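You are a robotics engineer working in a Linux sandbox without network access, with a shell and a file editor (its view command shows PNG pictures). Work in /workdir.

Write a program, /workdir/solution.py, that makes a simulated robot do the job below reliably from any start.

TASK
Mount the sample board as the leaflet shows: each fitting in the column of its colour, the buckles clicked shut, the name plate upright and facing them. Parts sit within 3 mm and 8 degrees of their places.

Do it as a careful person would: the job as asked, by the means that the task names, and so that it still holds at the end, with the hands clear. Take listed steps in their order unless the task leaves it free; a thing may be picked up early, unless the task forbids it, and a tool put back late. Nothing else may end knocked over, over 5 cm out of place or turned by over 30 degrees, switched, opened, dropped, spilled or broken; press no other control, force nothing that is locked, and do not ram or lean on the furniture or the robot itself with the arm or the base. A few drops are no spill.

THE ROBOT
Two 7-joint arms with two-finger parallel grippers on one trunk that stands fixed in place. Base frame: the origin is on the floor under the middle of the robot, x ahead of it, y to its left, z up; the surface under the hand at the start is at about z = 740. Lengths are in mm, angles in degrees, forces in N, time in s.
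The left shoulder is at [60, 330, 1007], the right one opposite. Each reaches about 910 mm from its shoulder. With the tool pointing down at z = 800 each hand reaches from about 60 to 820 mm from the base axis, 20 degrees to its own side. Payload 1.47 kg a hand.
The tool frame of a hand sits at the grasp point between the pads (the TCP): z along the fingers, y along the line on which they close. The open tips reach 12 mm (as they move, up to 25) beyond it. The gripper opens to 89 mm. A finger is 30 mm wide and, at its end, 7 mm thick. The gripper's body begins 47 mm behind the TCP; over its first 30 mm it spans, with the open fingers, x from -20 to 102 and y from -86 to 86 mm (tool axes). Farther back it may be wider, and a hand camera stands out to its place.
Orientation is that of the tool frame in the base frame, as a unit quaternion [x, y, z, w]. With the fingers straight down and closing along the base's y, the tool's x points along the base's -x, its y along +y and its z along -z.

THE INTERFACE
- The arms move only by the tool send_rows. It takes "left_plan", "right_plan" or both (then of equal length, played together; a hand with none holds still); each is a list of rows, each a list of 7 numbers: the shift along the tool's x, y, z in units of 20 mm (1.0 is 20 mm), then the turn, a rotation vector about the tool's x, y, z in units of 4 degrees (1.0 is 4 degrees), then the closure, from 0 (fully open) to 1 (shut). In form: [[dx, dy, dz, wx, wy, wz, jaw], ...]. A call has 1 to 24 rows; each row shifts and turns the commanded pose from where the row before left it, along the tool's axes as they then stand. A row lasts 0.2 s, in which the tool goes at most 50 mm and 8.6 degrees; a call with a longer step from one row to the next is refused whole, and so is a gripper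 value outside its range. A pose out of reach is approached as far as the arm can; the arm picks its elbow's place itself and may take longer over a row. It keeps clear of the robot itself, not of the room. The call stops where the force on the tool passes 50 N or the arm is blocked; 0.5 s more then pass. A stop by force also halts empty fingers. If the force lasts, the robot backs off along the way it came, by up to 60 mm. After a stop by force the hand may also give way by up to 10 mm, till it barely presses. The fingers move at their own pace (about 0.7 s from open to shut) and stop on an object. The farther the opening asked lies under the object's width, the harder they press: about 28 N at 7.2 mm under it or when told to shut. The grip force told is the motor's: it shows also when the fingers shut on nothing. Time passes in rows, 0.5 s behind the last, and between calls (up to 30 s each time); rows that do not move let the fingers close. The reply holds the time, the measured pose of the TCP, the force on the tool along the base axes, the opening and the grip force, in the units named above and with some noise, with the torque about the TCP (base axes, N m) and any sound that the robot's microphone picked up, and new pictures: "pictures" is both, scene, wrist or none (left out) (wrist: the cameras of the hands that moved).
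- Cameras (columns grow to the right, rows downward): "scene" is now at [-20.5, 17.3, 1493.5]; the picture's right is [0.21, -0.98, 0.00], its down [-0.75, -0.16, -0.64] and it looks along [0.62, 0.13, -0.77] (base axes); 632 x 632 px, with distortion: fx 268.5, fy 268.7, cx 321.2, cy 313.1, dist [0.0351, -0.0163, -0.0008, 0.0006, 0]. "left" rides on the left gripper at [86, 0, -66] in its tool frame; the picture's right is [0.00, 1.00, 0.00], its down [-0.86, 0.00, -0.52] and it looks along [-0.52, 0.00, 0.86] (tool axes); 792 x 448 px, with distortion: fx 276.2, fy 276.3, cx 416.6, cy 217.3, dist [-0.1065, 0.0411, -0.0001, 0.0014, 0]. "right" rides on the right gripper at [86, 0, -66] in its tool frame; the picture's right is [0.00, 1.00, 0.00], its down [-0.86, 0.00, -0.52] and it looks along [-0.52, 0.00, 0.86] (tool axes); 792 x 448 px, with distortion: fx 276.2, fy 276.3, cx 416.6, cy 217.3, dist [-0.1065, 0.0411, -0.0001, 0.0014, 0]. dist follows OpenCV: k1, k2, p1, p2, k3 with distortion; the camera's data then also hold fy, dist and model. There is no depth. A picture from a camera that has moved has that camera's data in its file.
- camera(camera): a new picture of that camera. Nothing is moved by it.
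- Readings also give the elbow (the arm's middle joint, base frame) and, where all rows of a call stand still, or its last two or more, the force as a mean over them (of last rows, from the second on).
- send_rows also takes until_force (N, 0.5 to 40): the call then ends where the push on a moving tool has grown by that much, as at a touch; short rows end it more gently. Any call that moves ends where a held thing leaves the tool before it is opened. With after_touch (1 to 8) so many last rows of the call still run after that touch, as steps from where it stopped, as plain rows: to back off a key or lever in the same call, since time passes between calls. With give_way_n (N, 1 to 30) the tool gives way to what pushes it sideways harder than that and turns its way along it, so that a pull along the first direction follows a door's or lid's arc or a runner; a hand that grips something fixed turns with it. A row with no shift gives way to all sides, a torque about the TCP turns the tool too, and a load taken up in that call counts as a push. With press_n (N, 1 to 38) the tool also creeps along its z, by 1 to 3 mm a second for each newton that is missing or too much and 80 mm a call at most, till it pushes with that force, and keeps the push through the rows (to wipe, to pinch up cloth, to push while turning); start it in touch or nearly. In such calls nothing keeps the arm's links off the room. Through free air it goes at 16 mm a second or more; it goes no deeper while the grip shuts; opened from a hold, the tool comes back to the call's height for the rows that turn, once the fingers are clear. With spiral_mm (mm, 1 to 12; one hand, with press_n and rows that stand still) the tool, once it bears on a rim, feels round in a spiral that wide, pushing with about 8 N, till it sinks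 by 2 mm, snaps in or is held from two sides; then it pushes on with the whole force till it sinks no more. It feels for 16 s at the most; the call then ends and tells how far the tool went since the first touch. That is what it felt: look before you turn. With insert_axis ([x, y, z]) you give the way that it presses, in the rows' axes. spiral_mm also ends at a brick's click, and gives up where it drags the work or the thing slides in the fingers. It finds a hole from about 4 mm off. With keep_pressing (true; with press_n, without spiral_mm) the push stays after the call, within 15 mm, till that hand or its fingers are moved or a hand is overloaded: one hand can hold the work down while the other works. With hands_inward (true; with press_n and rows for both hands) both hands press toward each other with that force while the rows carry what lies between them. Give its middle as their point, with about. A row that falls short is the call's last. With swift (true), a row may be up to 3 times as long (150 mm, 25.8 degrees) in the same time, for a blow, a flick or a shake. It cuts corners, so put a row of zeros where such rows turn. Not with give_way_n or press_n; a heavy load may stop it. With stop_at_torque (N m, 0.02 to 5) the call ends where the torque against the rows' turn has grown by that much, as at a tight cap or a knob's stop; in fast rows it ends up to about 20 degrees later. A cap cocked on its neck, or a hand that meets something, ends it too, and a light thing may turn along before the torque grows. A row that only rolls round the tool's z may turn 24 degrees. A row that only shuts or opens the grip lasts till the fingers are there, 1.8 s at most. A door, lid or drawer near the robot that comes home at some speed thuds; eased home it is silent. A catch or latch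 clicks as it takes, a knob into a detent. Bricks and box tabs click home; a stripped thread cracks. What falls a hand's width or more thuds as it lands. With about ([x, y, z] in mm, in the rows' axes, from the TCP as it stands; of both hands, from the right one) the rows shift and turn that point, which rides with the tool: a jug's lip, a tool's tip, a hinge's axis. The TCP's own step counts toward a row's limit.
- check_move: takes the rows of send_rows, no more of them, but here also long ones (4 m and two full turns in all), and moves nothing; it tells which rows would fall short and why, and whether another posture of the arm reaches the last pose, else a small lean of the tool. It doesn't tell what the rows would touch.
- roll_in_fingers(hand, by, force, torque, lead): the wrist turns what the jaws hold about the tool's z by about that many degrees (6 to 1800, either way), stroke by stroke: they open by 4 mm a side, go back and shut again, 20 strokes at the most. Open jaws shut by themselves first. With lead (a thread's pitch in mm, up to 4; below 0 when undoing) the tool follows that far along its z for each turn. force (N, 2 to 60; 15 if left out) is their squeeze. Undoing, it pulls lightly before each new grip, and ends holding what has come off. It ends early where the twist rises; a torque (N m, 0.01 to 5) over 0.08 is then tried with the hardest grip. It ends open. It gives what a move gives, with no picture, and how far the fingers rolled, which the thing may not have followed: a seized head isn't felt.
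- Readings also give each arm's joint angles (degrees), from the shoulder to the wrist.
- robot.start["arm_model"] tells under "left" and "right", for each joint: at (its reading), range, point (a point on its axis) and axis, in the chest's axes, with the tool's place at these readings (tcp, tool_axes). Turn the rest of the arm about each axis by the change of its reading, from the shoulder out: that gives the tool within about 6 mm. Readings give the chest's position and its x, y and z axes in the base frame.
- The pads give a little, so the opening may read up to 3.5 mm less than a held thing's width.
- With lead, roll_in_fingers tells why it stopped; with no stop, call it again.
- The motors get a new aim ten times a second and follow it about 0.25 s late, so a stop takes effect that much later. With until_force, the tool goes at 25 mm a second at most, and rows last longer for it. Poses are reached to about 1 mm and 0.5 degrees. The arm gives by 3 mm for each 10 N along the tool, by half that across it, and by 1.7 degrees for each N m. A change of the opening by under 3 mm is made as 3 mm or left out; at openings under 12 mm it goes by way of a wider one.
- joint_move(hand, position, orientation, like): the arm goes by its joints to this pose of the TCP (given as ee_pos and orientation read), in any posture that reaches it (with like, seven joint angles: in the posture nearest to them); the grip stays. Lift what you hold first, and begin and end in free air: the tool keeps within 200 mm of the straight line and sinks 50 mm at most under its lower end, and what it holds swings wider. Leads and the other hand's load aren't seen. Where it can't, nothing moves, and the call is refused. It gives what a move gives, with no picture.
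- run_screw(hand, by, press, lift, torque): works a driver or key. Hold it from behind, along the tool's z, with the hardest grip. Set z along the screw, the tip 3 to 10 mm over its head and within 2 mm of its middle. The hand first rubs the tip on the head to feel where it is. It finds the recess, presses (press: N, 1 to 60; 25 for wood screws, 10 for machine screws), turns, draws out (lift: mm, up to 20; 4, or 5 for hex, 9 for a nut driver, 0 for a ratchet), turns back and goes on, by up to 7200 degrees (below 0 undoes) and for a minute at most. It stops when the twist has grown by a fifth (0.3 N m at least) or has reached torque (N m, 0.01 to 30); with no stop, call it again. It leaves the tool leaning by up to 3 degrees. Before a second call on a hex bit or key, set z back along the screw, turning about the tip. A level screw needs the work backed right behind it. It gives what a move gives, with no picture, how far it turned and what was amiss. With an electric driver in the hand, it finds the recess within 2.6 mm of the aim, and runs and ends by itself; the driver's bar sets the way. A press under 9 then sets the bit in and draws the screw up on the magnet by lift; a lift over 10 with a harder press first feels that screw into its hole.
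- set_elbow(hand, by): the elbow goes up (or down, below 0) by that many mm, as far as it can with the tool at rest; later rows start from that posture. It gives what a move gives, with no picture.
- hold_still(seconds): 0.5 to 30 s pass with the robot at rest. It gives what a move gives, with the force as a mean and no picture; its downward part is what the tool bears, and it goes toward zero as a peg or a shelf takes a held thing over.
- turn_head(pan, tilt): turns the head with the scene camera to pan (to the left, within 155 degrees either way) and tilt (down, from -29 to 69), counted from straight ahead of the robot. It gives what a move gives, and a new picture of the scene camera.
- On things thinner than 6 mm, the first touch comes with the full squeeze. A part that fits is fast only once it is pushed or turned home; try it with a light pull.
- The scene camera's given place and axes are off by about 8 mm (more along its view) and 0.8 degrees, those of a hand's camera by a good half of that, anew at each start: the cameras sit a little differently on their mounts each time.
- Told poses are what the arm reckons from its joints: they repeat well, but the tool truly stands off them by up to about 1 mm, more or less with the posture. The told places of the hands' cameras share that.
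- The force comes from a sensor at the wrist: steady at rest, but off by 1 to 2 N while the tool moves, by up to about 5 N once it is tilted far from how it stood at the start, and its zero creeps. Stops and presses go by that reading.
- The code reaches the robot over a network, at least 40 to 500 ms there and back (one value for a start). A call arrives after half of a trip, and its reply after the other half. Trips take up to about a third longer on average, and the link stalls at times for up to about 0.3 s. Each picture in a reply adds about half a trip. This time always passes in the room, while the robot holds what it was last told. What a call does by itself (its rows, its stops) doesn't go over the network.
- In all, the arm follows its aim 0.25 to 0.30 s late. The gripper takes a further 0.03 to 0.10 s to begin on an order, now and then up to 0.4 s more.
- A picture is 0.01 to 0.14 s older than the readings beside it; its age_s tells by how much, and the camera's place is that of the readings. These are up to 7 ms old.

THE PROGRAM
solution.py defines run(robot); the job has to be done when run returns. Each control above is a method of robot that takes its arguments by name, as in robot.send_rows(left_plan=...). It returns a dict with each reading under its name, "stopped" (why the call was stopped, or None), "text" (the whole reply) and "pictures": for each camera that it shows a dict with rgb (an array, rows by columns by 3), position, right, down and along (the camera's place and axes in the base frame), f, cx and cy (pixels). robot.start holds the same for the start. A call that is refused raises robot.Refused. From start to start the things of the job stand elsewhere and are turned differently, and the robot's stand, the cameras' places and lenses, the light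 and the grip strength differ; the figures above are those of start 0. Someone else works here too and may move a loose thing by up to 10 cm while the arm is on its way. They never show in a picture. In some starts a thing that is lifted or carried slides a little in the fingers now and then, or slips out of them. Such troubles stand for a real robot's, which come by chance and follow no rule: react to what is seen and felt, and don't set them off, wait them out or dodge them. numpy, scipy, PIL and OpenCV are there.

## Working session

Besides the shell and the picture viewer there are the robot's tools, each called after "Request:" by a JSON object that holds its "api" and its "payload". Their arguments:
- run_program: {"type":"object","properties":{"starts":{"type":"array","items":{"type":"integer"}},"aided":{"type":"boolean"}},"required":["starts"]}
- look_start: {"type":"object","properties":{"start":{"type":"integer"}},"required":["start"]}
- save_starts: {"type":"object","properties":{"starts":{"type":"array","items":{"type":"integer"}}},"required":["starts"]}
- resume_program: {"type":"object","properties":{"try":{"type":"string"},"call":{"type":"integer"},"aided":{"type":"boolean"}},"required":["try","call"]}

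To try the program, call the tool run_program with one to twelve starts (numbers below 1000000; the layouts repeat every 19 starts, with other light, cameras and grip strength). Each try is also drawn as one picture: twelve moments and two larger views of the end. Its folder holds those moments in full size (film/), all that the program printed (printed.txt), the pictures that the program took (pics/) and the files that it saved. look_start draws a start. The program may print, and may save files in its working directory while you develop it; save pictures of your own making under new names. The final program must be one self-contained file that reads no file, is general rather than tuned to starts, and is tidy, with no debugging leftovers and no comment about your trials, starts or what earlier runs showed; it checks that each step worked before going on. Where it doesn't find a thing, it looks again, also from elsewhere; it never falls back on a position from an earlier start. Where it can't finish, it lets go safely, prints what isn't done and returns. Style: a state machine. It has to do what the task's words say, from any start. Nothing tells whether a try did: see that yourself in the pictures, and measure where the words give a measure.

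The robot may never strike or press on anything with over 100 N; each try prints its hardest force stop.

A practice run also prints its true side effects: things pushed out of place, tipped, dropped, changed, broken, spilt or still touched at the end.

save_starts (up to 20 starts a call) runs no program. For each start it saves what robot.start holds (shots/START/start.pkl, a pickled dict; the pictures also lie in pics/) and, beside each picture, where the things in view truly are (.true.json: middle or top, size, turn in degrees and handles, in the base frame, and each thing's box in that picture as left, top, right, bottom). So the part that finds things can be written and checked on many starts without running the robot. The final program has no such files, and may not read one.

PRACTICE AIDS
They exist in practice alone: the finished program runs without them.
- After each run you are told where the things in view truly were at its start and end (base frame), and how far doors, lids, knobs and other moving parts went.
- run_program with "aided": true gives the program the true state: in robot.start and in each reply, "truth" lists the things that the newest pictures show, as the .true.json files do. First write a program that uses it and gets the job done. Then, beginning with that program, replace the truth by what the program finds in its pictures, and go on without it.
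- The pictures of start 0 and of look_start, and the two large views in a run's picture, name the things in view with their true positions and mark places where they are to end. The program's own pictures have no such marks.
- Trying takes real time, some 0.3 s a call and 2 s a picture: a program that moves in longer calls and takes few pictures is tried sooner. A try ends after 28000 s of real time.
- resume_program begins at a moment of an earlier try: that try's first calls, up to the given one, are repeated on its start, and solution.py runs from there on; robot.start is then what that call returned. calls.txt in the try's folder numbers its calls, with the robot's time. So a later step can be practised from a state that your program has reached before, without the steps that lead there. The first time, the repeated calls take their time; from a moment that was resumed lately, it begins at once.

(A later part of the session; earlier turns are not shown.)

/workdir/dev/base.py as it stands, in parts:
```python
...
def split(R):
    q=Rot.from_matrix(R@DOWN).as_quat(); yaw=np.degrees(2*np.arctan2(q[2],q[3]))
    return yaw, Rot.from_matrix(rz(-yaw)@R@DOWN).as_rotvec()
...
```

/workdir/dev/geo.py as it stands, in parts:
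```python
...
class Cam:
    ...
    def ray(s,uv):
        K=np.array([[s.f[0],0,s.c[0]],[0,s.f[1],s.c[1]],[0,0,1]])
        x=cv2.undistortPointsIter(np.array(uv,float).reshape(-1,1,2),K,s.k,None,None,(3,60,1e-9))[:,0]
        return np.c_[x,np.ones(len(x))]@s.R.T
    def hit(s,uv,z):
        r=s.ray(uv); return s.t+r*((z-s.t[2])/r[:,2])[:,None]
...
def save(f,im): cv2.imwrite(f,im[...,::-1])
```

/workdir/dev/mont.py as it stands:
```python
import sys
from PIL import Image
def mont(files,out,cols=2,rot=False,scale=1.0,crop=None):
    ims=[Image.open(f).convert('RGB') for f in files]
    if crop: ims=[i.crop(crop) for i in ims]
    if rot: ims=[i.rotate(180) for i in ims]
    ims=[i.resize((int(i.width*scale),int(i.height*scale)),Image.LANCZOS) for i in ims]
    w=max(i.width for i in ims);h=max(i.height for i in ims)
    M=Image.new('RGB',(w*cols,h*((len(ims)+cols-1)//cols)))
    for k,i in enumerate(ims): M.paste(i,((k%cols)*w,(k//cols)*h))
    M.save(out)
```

View /workdir/v/b.png

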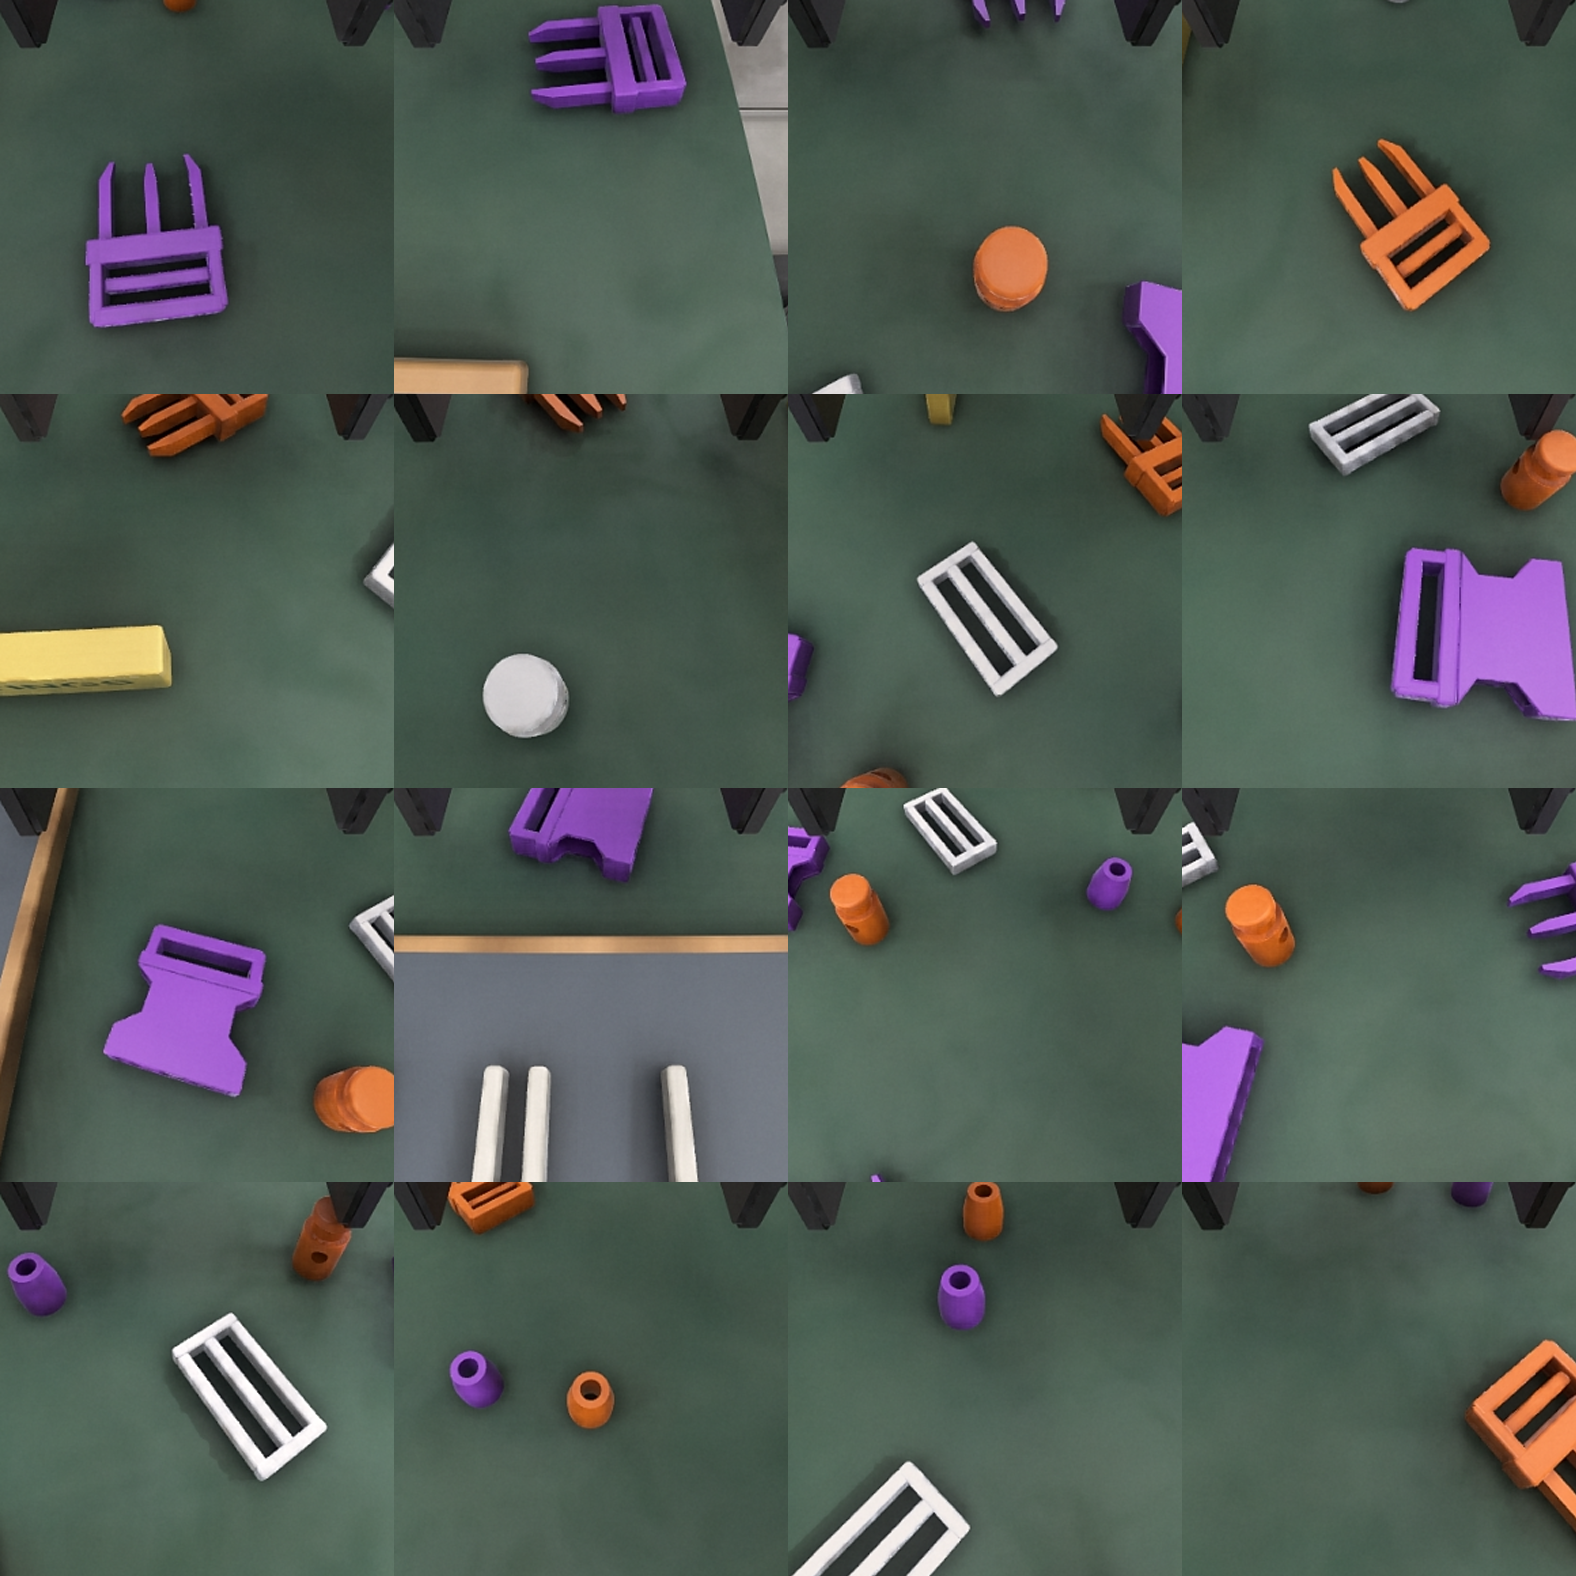

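View /workdir/v/s0_left.png

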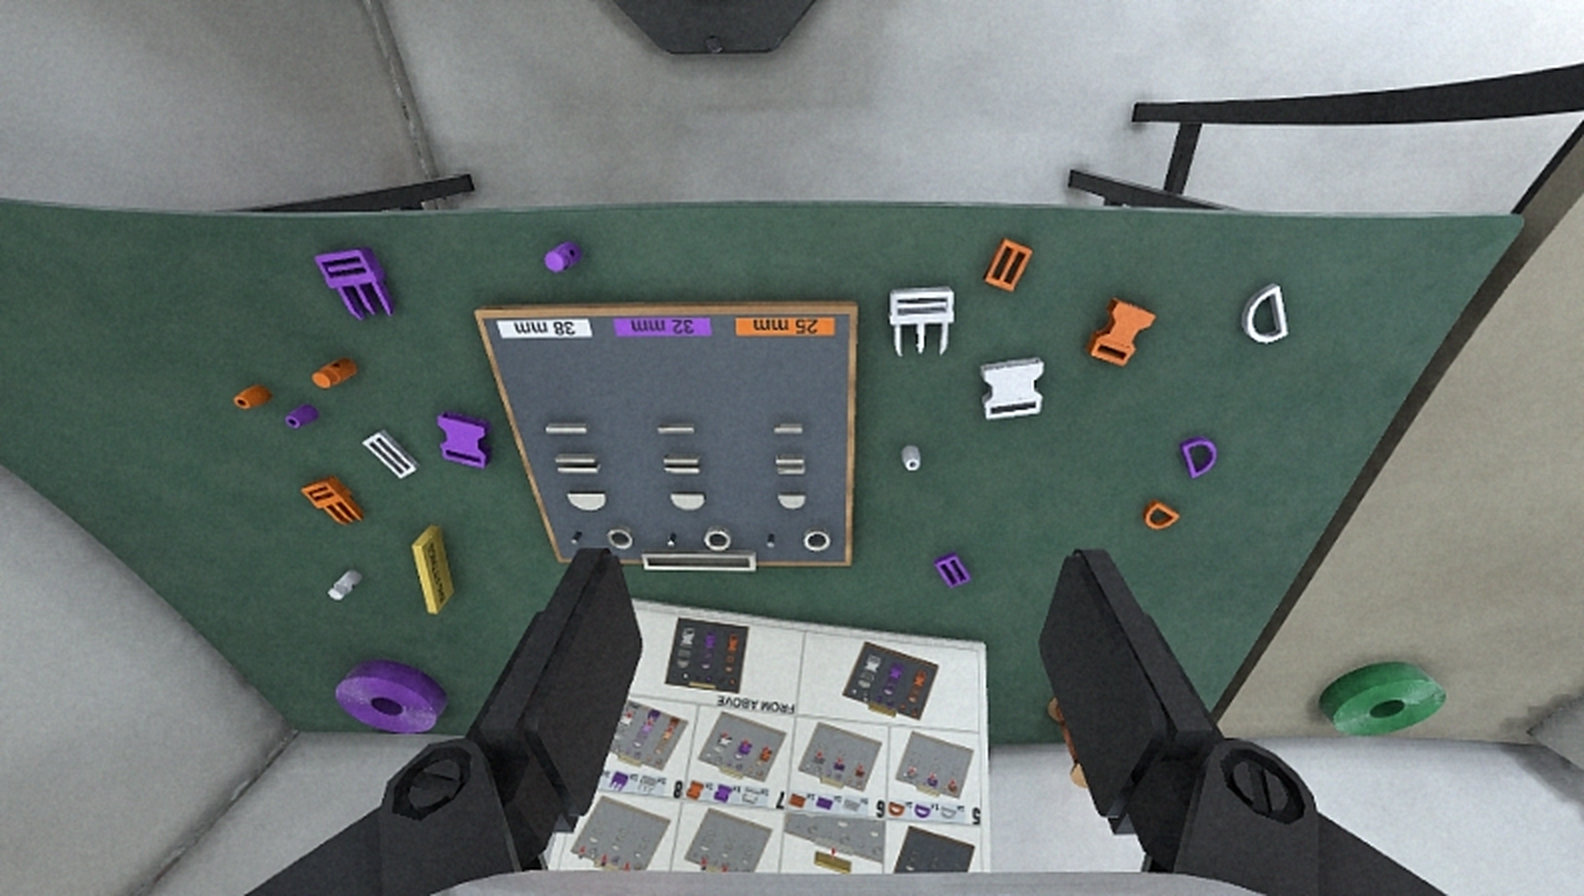

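```bash
cd /workdir && cat > dev/colstat.py <<'E'
import sys; sys.path.insert(0,'dev')
from geo import *
import json
np.set_printoptions(precision=2,suppress=True,linewidth=200)
b,dc,q=pickle.load(open('dev/board0.pkl','rb')); print({k:round(float(v),2) for k,v in q.items()})
for s in range(19):
    st=pickle.load(open(f'shots/{s}/start.pkl','rb'))
    for h in ('left','right'):
        p=st['pictures'][h]; im=p['rgb'].astype(float)
        g=(im[...,1]>im[...,0]*1.12)&(im[...,1]>im[...,2]*1.03)&(im[...,1]>30)
        bg=np.median(im[g],0)
        T=json.load(open(f'shots/{s}/pics/000_{h}.true.json'))['things']
        out={}
        for t in T:
            l,tp,r,bt=t['box']; c=im[max(tp,0):bt+1,max(l,0):r+1].reshape(-1,3)
            if len(c)<100: continue
            k=t['name'].split()[0]
            f={'orange':c[:,0]-c[:,2],'purple':c[:,2]-c[:,1],'white':c.min(1)}.get(k,(c[:,0]+c[:,1])/2-c[:,2])
            out.setdefault(k,[]).append(c[f>=np.percentile(f,85)].mean(0))
        print(s,h[0],'bg',bg,round(g.mean(),2),{k[:3]:np.median(v,0).round().astype(int).tolist() for k,v in sorted(out.items())}, T[0]['foot_top_z'][0] if T else None)
E
python dev/colstat.py; python - <<'E'
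import pickle
st=pickle.load(open('/workdir/shots/0/start.pkl','rb'))
print(st.keys()); print({k:v for k,v in st['pictures']['left'].items() if k!='rgb'}); print(st['arm_model']['left'])
E
```

```text
{'hx': 126.68, 'hy': 144.29, 'pitch': 95.21, 'lx0': -124.27, 'lx1': -110.11, 'lw': 37.69, 'rib': -29.52, 'ribt': 4.54, 'ribc': 2.16, 'ribz': 8.01, 's1': 1.5, 's2': 11.52, 'st': 4.26, 'sc': 2.23, 'sz': 8.08, 'bx': 39.43, 'bc': 1.92, 'bz': 6.07, 'bd0': 14.69, 'bd1': 16.74, 'bd2': 18.46, 'bs': 3.71, 'sx': 92.66, 'sy': 22.05, 'sro': 12.02, 'sri': 8.52, 'skz': 6.89, 'px': 92.65, 'py': -22.04, 'pz': 12.52, 'pr': 2.76, 'nx': 120.7, 'nhx': 9.95, 'nhy': 55.04, 'nix': 5.69, 'niy': 50.85, 'nz': 8.32, 'frz': -0.15}
0 l bg [65. 88. 78.] 0.33 {'nam': [198, 181, 99], 'ora': [194, 122, 76], 'pur': [131, 79, 181], 'whi': [218, 226, 230]} 740.0
dict_keys(['stopped', 'text', 'time_s', 'left_ee_pos', 'left_orientation', 'left_contact_force', 'left_moment', 'left_width', 'left_grip_force', 'left_joint angles', 'left_elbow', 'right_ee_pos', 'right_orientation', 'right_contact_force', 'right_moment', 'right_width', 'right_grip_force', 'right_joint angles', 'right_elbow', 'chest position', 'chest axes', 'head pan, tilt', 'pictures', 'arm_model'])
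{'position': array([ 328.8,  203.8, 1156.3]), 'right': array([0.e+00, 1.e+00, 6.e-04]), 'down': array([ 8.566e-01, -4.000e-04,  5.159e-01]), 'along': array([ 5.159e-01,  4.000e-04, -8.566e-01]), 'f': 276.2, 'cx': 416.6, 'cy': 217.3, 'fy': 276.3, 'dist': array([-1.065e-01,  4.110e-02, -1.000e-04,  1.400e-03,  0.000e+00]), 'model': 'radial', 'age_s': 0.037}
{'at': [68.59, -26.33, -37.96, 115.85, -15.85, 85.64, -145.09], 'range': [[-175.0, 175.0], [-116.0, 118.0], [-175.0, 175.0], [-3.0, 181.0], [-175.0, 175.0], [-95.0, 178.0], [-175.0, 175.0]], 'point': [[60.0, 330.0, 0.0], [60.0, 330.0, 0.0], [12.5, 451.0, 262.6], [56.2, 428.3, 281.0], [353.1, 247.2, 329.3], [353.1, 247.2, 329.3], [415.5, 203.7, 232.3]], 'axis': [[0.0, 0.0, -1.0], [0.931, 0.3651, 0.0], [0.162, -0.413, -0.8962], [0.5328, 0.8011, -0.2729], [-0.8181, 0.57, 0.0759], [0.5716, 0.8205, -0.0006], [0.0002, 0.0005, 1.0]], 'slides': [False, False, False, False, False, False, False], 'tcp': [415.4, 203.6, 82.5], 'tool_axes': [[-1.0, -0.0008, 0.0002], [-0.0008, 1.0, -0.0005], [-0.0002, -0.0005, -1.0]]}Traceback (most recent call last):
  File "/workdir/dev/colstat.py", line 15, in <module>
    l,tp,r,bt=t['box']; c=im[max(tp,0):bt+1,max(l,0):r+1].reshape(-1,3)
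              ~^^^^^^^
KeyError: 'box'
```

```bash
cd /workdir && sed -i "s/^            l,tp,r,bt=t\['box'\]/            if 'box' not in t: continue\n            l,tp,r,bt=t['box']/" dev/colstat.py && python dev/colstat.py | tail -38
```

```text
0 l bg [65. 88. 78.] 0.33 {'nam': [198, 181, 99], 'ora': [194, 122, 76], 'pur': [131, 79, 181], 'whi': [218, 226, 230]} 740.0
0 r bg [62. 79. 68.] 0.28 {'nam': [203, 175, 93], 'ora': [191, 112, 62], 'pur': [121, 75, 155], 'whi': [217, 216, 216]} 740.0
1 l bg [75. 91. 74.] 0.37 {'nam': [211, 177, 89], 'ora': [215, 124, 70], 'pur': [147, 81, 179], 'whi': [225, 219, 215]} 740.0
1 r bg [77. 91. 74.] 0.41 {'nam': [224, 184, 91], 'ora': [225, 115, 50], 'pur': [180, 93, 211], 'whi': [216, 207, 203]} 740.0
2 l bg [62. 81. 67.] 0.3 {'nam': [171, 148, 69], 'ora': [181, 105, 50], 'pur': [135, 70, 177], 'whi': [200, 205, 202]} 740.0
2 r bg [75. 92. 74.] 0.32 {'nam': [217, 183, 85], 'ora': [217, 123, 64], 'pur': [143, 77, 173], 'whi': [213, 212, 205]} 740.0
3 l bg [79. 95. 78.] 0.5 {'nam': [210, 171, 80], 'ora': [216, 125, 71], 'pur': [145, 81, 175], 'whi': [222, 215, 211]} 740.0
3 r bg [68. 81. 66.] 0.35 {'nam': [209, 172, 83], 'ora': [212, 115, 59], 'pur': [133, 78, 158], 'whi': [228, 220, 216]} 740.0
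4 l bg [70. 94. 81.] 0.36 {'nam': [188, 167, 83], 'ora': [189, 118, 71], 'pur': [146, 85, 193], 'whi': [224, 231, 234]} 740.0
4 r bg [66. 85. 71.] 0.3 {'nam': [190, 164, 78], 'ora': [204, 122, 67], 'pur': [146, 86, 182], 'whi': [221, 221, 220]} 740.0
5 l bg [79. 95. 73.] 0.41 {'nam': [209, 176, 86], 'ora': [204, 103, 45], 'pur': [152, 84, 168], 'whi': [213, 208, 200]} 740.0
5 r bg [ 84. 100.  76.] 0.4 {'nam': [230, 195, 94], 'ora': [216, 122, 49], 'pur': [189, 99, 207], 'whi': [246, 241, 231]} 740.0
6 l bg [65. 82. 68.] 0.45 {'nam': [189, 160, 80], 'ora': [187, 102, 56], 'pur': [123, 68, 156], 'whi': [208, 206, 206]} 740.0
6 r bg [62. 82. 70.] 0.44 {'nam': [218, 197, 105], 'ora': [184, 104, 54], 'pur': [147, 83, 200], 'whi': [217, 223, 229]} 740.0
7 l bg [71. 88. 72.] 0.4 {'nam': [189, 162, 76], 'ora': [194, 116, 65], 'pur': [120, 75, 151], 'whi': [205, 207, 204]} 740.0
7 r bg [72. 88. 72.] 0.29 {'nam': [222, 189, 96], 'ora': [193, 111, 62], 'pur': [132, 79, 161], 'whi': [205, 206, 204]} 740.0
8 l bg [69. 84. 67.] 0.46 {'nam': [198, 167, 83], 'ora': [187, 94, 49], 'pur': [143, 75, 172], 'whi': [197, 193, 188]} 740.0
8 r bg [72. 87. 69.] 0.43 {'nam': [228, 193, 95], 'ora': [224, 122, 62], 'pur': [171, 94, 201], 'whi': [221, 213, 204]} 740.0
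9 l bg [83. 99. 78.] 0.39 {'nam': [253, 221, 119], 'ora': [231, 119, 64], 'pur': [150, 88, 170], 'whi': [240, 232, 224]} 740.0
9 r bg [ 86. 103.  82.] 0.41 {'nam': [254, 239, 142], 'ora': [219, 125, 68], 'pur': [164, 100, 192], 'whi': [250, 243, 235]} 740.0
10 l bg [78. 97. 75.] 0.4 {'nam': [185, 160, 76], 'ora': [197, 119, 65], 'pur': [136, 79, 164], 'whi': [213, 218, 211]} 740.0
10 r bg [81. 96. 73.] 0.29 {'nam': [201, 166, 78], 'ora': [205, 113, 62], 'pur': [153, 81, 173], 'whi': [236, 229, 215]} 740.0
11 l bg [ 94. 110.  84.] 0.45 {'nam': [244, 207, 97], 'ora': [245, 142, 70], 'pur': [192, 97, 208], 'whi': [252, 249, 238]} 740.0
11 r bg [70. 84. 64.] 0.36 {'nam': [209, 175, 81], 'ora': [182, 106, 57], 'pur': [140, 78, 158], 'whi': [213, 207, 195]} 740.0
12 l bg [72. 89. 77.] 0.47 {'nam': [201, 172, 92], 'ora': [185, 106, 63], 'pur': [135, 79, 167], 'whi': [190, 188, 190]} 740.0
12 r bg [72. 90. 77.] 0.43 {'nam': [212, 190, 105], 'ora': [206, 112, 64], 'pur': [151, 88, 189], 'whi': [93, 103, 96]} 740.0
13 l bg [ 85. 105.  86.] 0.44 {'nam': [206, 179, 88], 'ora': [222, 133, 73], 'pur': [134, 78, 168], 'whi': [229, 228, 224]} 740.0
13 r bg [71. 86. 71.] 0.27 {'nam': [169, 143, 71], 'ora': [190, 104, 52], 'pur': [105, 60, 133], 'whi': [189, 186, 184]} 740.0
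14 l bg [ 88. 111.  93.] 0.48 {'nam': [241, 223, 123], 'ora': [220, 129, 72], 'pur': [171, 106, 214], 'whi': [244, 244, 242]} 740.0
14 r bg [ 88. 105.  84.] 0.42 {'nam': [246, 224, 121], 'ora': [233, 133, 69], 'pur': [183, 120, 213], 'whi': [246, 239, 233]} 740.0
15 l bg [78. 93. 75.] 0.28 {'nam': [200, 166, 82], 'ora': [208, 117, 60], 'pur': [131, 73, 152], 'whi': [230, 221, 215]} 740.0
15 r bg [80. 96. 77.] 0.35 {'nam': [244, 209, 106], 'ora': [220, 127, 72], 'pur': [149, 85, 173], 'whi': [236, 229, 222]} 740.0
16 l bg [ 86. 101.  78.] 0.42 {'ora': [218, 120, 60], 'pur': [159, 88, 176], 'whi': [222, 211, 203]} 740.0
16 r bg [112. 137. 112.] 0.37 {'nam': [245, 214, 95], 'ora': [220, 118, 51], 'pur': [196, 119, 217], 'whi': [255, 255, 255]} 740.0
17 l bg [62. 77. 63.] 0.47 {'nam': [200, 168, 81], 'ora': [183, 101, 54], 'pur': [123, 62, 152], 'whi': [192, 190, 188]} 740.0
17 r bg [65. 77. 61.] 0.35 {'nam': [226, 187, 97], 'ora': [199, 105, 56], 'pur': [137, 71, 159], 'whi': [217, 206, 198]} 740.0
18 l bg [66. 91. 79.] 0.45 {'nam': [178, 165, 83], 'ora': [184, 112, 65], 'pur': [130, 80, 177], 'whi': [210, 222, 230]} 740.0
18 r bg [73. 90. 72.] 0.34 {'nam': [220, 187, 94], 'ora': [198, 112, 56], 'pur': [123, 67, 148], 'whi': [227, 220, 214]} 740.0
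```

```bash
cd /workdir && python - <<'E'
import sys; sys.path.insert(0,'dev')
from mont import mont
mont([f'shots/{s}/pics/000_{h}.png' for s,h in ((2,'left'),(5,'right'),(8,'left'),(10,'right'),(13,'left'),(15,'right'),(17,'left'),(18,'right'))],'v/a.png',2)
E
```

```text
(no output)
```

View /workdir/v/a.png

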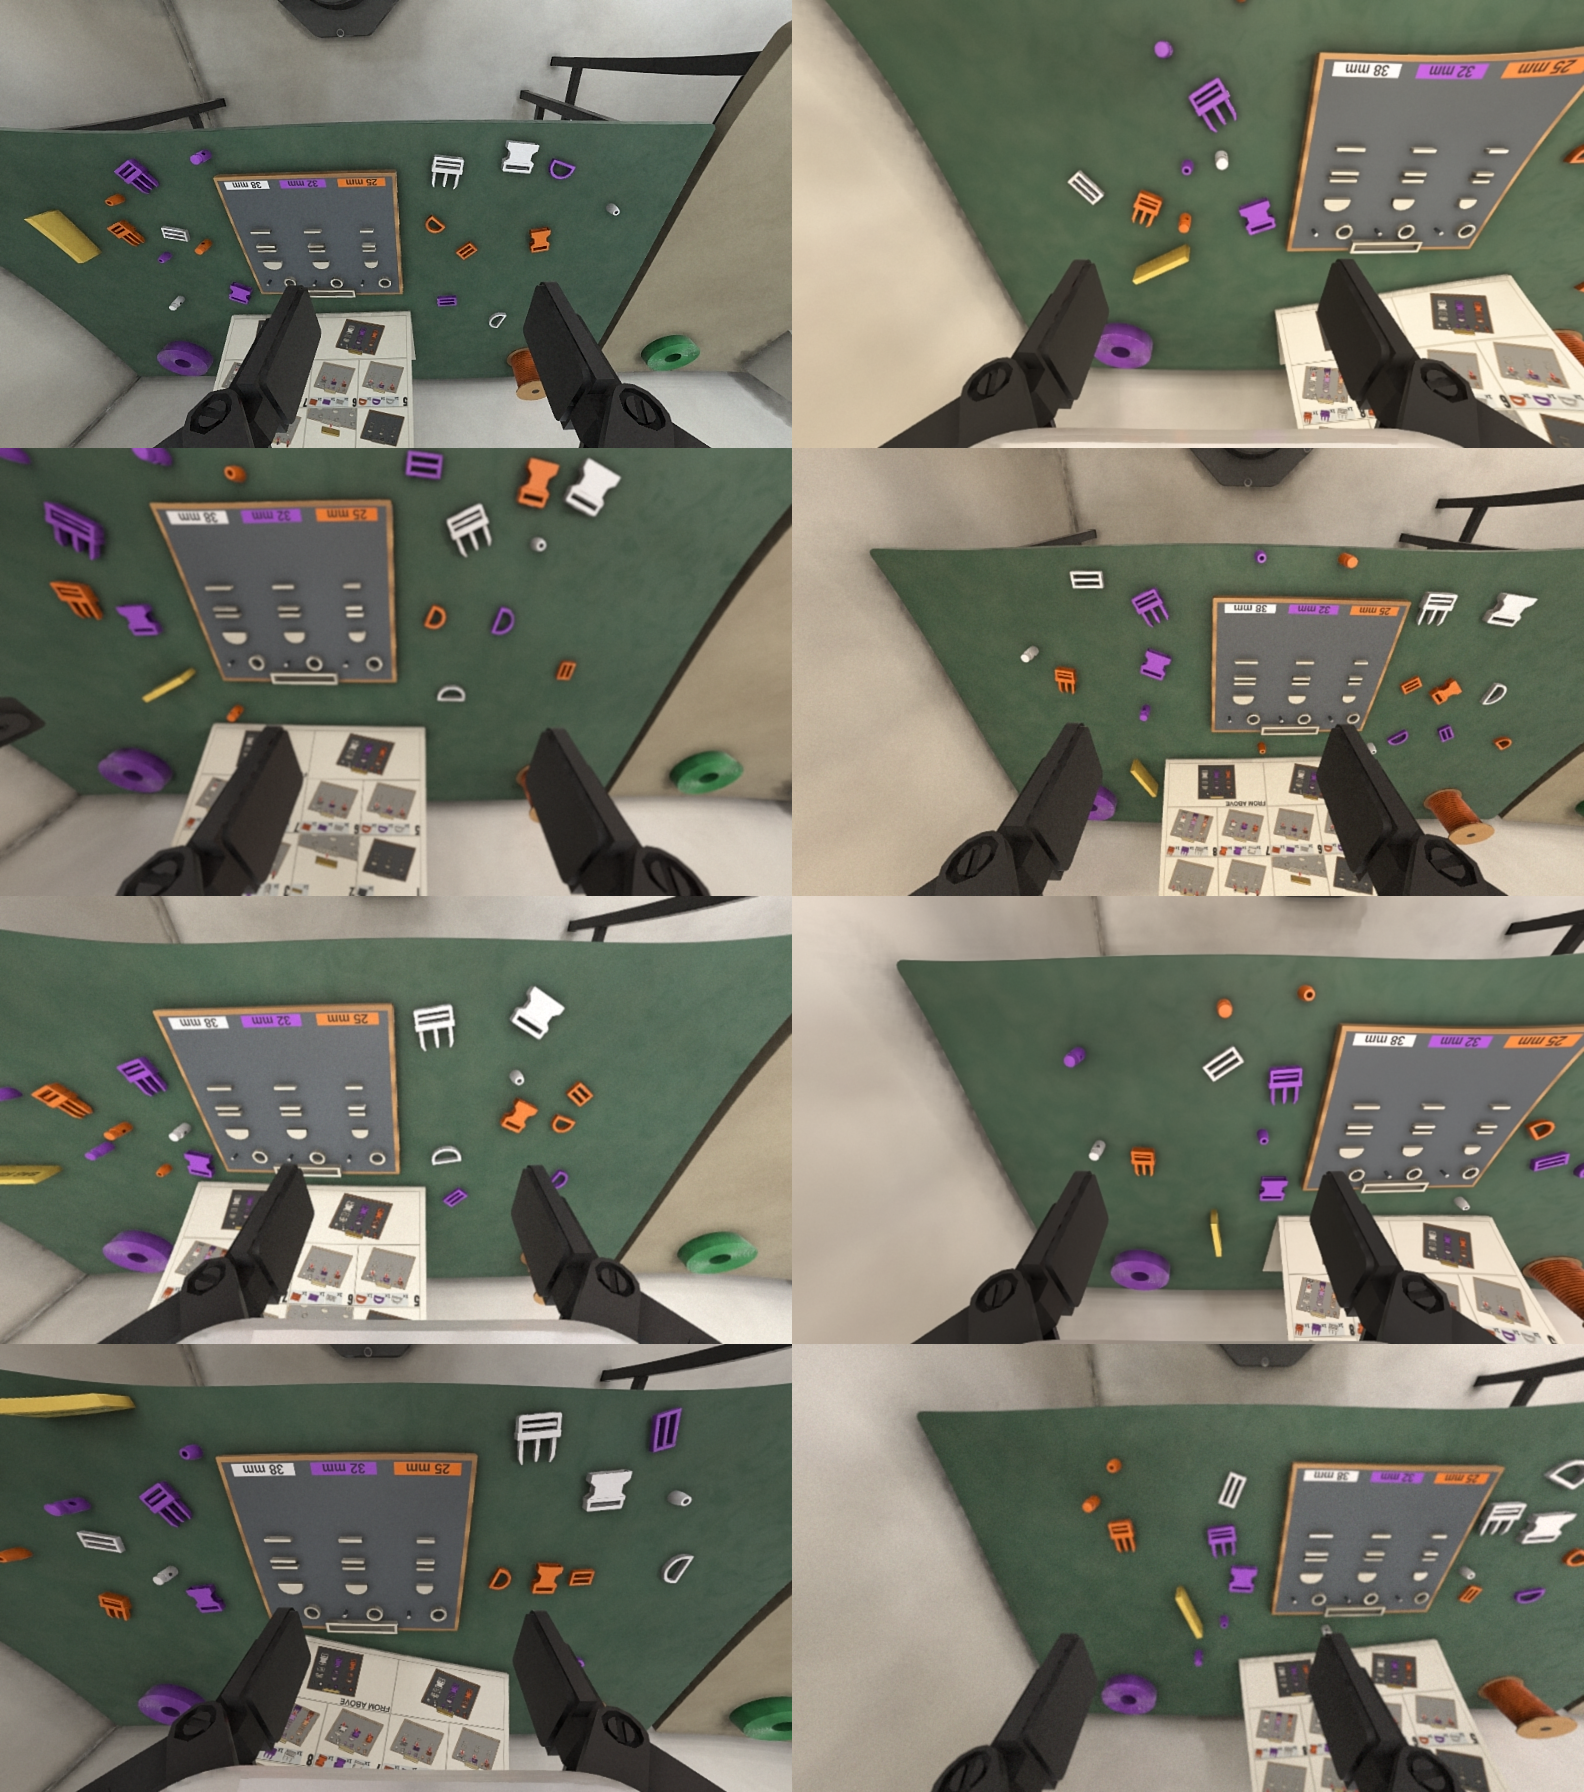

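```bash
cd /workdir && python - <<'E'
import sys; sys.path.insert(0,'dev')
from geo import *
L=pickle.load(open('runs/004_start0/log.pkl','rb')); print([(i,l[0],l[1]) for i,l in enumerate(L)][-4:])
L2=pickle.load(open('runs/002_start0/log.pkl','rb'))
st=pickle.load(open('shots/0/start.pkl','rb'))
ims=[L[-2][2]['rgb'],L[-1][2]['rgb'],L2[0][2]['rgb'],L2[3][2]['rgb']]
save('v/a.png',np.vstack([np.hstack(ims[:2]),np.hstack(ims[2:])]))
E
```

```text
[(34, 'orange cord end', 'right'), (35, 'orange cord end', 'right'), (36, 'leaf', 'left'), (37, 'leaf', 'left')]
```

View /workdir/v/a.png

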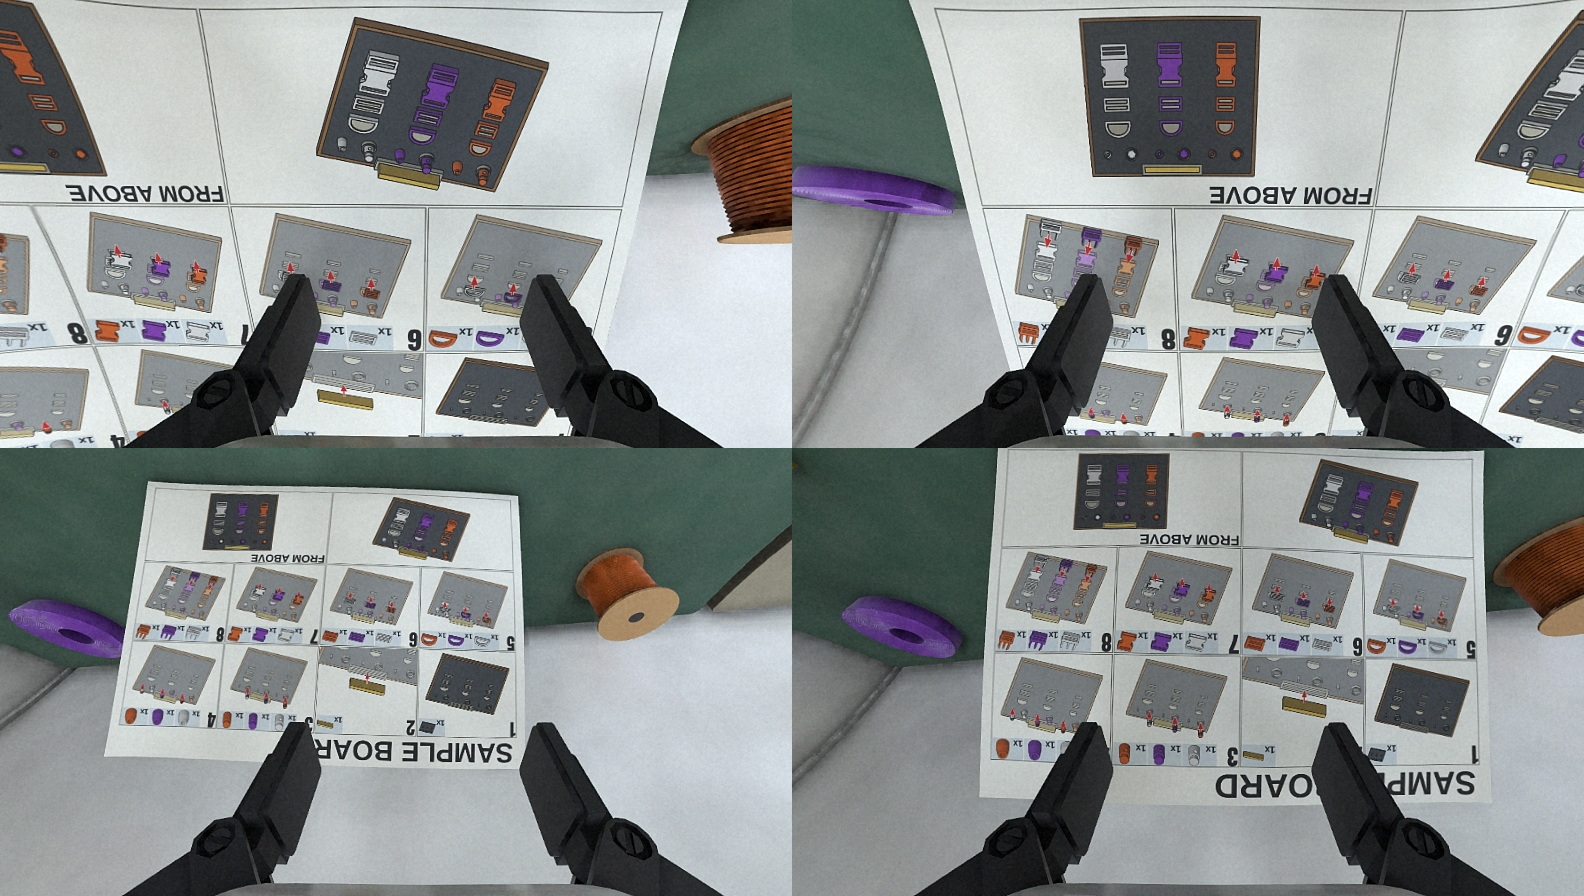

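```bash
cd /workdir && python - <<'E'
import sys; sys.path.insert(0,'dev')
from geo import *
np.set_printoptions(precision=1,suppress=True)
b,dc,q=pickle.load(open('dev/board0.pkl','rb'))
L2=pickle.load(open('runs/002_start0/log.pkl','rb')); L=pickle.load(open('runs/004_start0/log.pkl','rb'))
c0=Cam(L2[0][2],dc[0]); c3=Cam(L2[3][2],dc[0]); ca=Cam(L[-2][2],dc[0]); cb=Cam(L[-1][2],dc[0])
def tri(obs):
    A=0;B=0
    for c,uv in obs:
        r=c.ray([uv])[0]; r/=np.linalg.norm(r); M=np.eye(3)-np.outer(r,r); A=A+M; B=B+M@c.t
    return np.linalg.solve(A,B)
print(c0.t,c3.t,ca.t,cb.t)
print(c0.hit([(148,34),(518,48)],740))
print('topR',tri([(c0,(104,308)),(c3,(187,349))]))
print('mid row',tri([(c0,(327,116)),(c3,(450,99)),(ca,(229,205)),(cb,(581,207))]))
print('row2',tri([(c0,(319,198)),(c3,(450,208))]))
print('bottom mid',tri([(c0,(333,45)),(ca,(198,9)),(cb,(612,11))]))
print('spool top',c0.hit([(636,170)],830), c0.hit([(636,170)],820))
E
```

```text
[ 714.3  282.4 1083.1] [ 728.5  159.1 1025.5] [755.1 280.2 866.1] [723.  104.1 864.4]
[[784.  -41.9 740. ]
 [858.4 379.7 740. ]]
topR [ 929.8  -62.1 1005.5]
mid row [865.7 163.3 826.5]
row2 [907.3 156.  904.9]
bottom mid [823.  170.6 751.3]
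spool top [[985.8 530.6 830. ]] [[996.5 540.4 820. ]]
```

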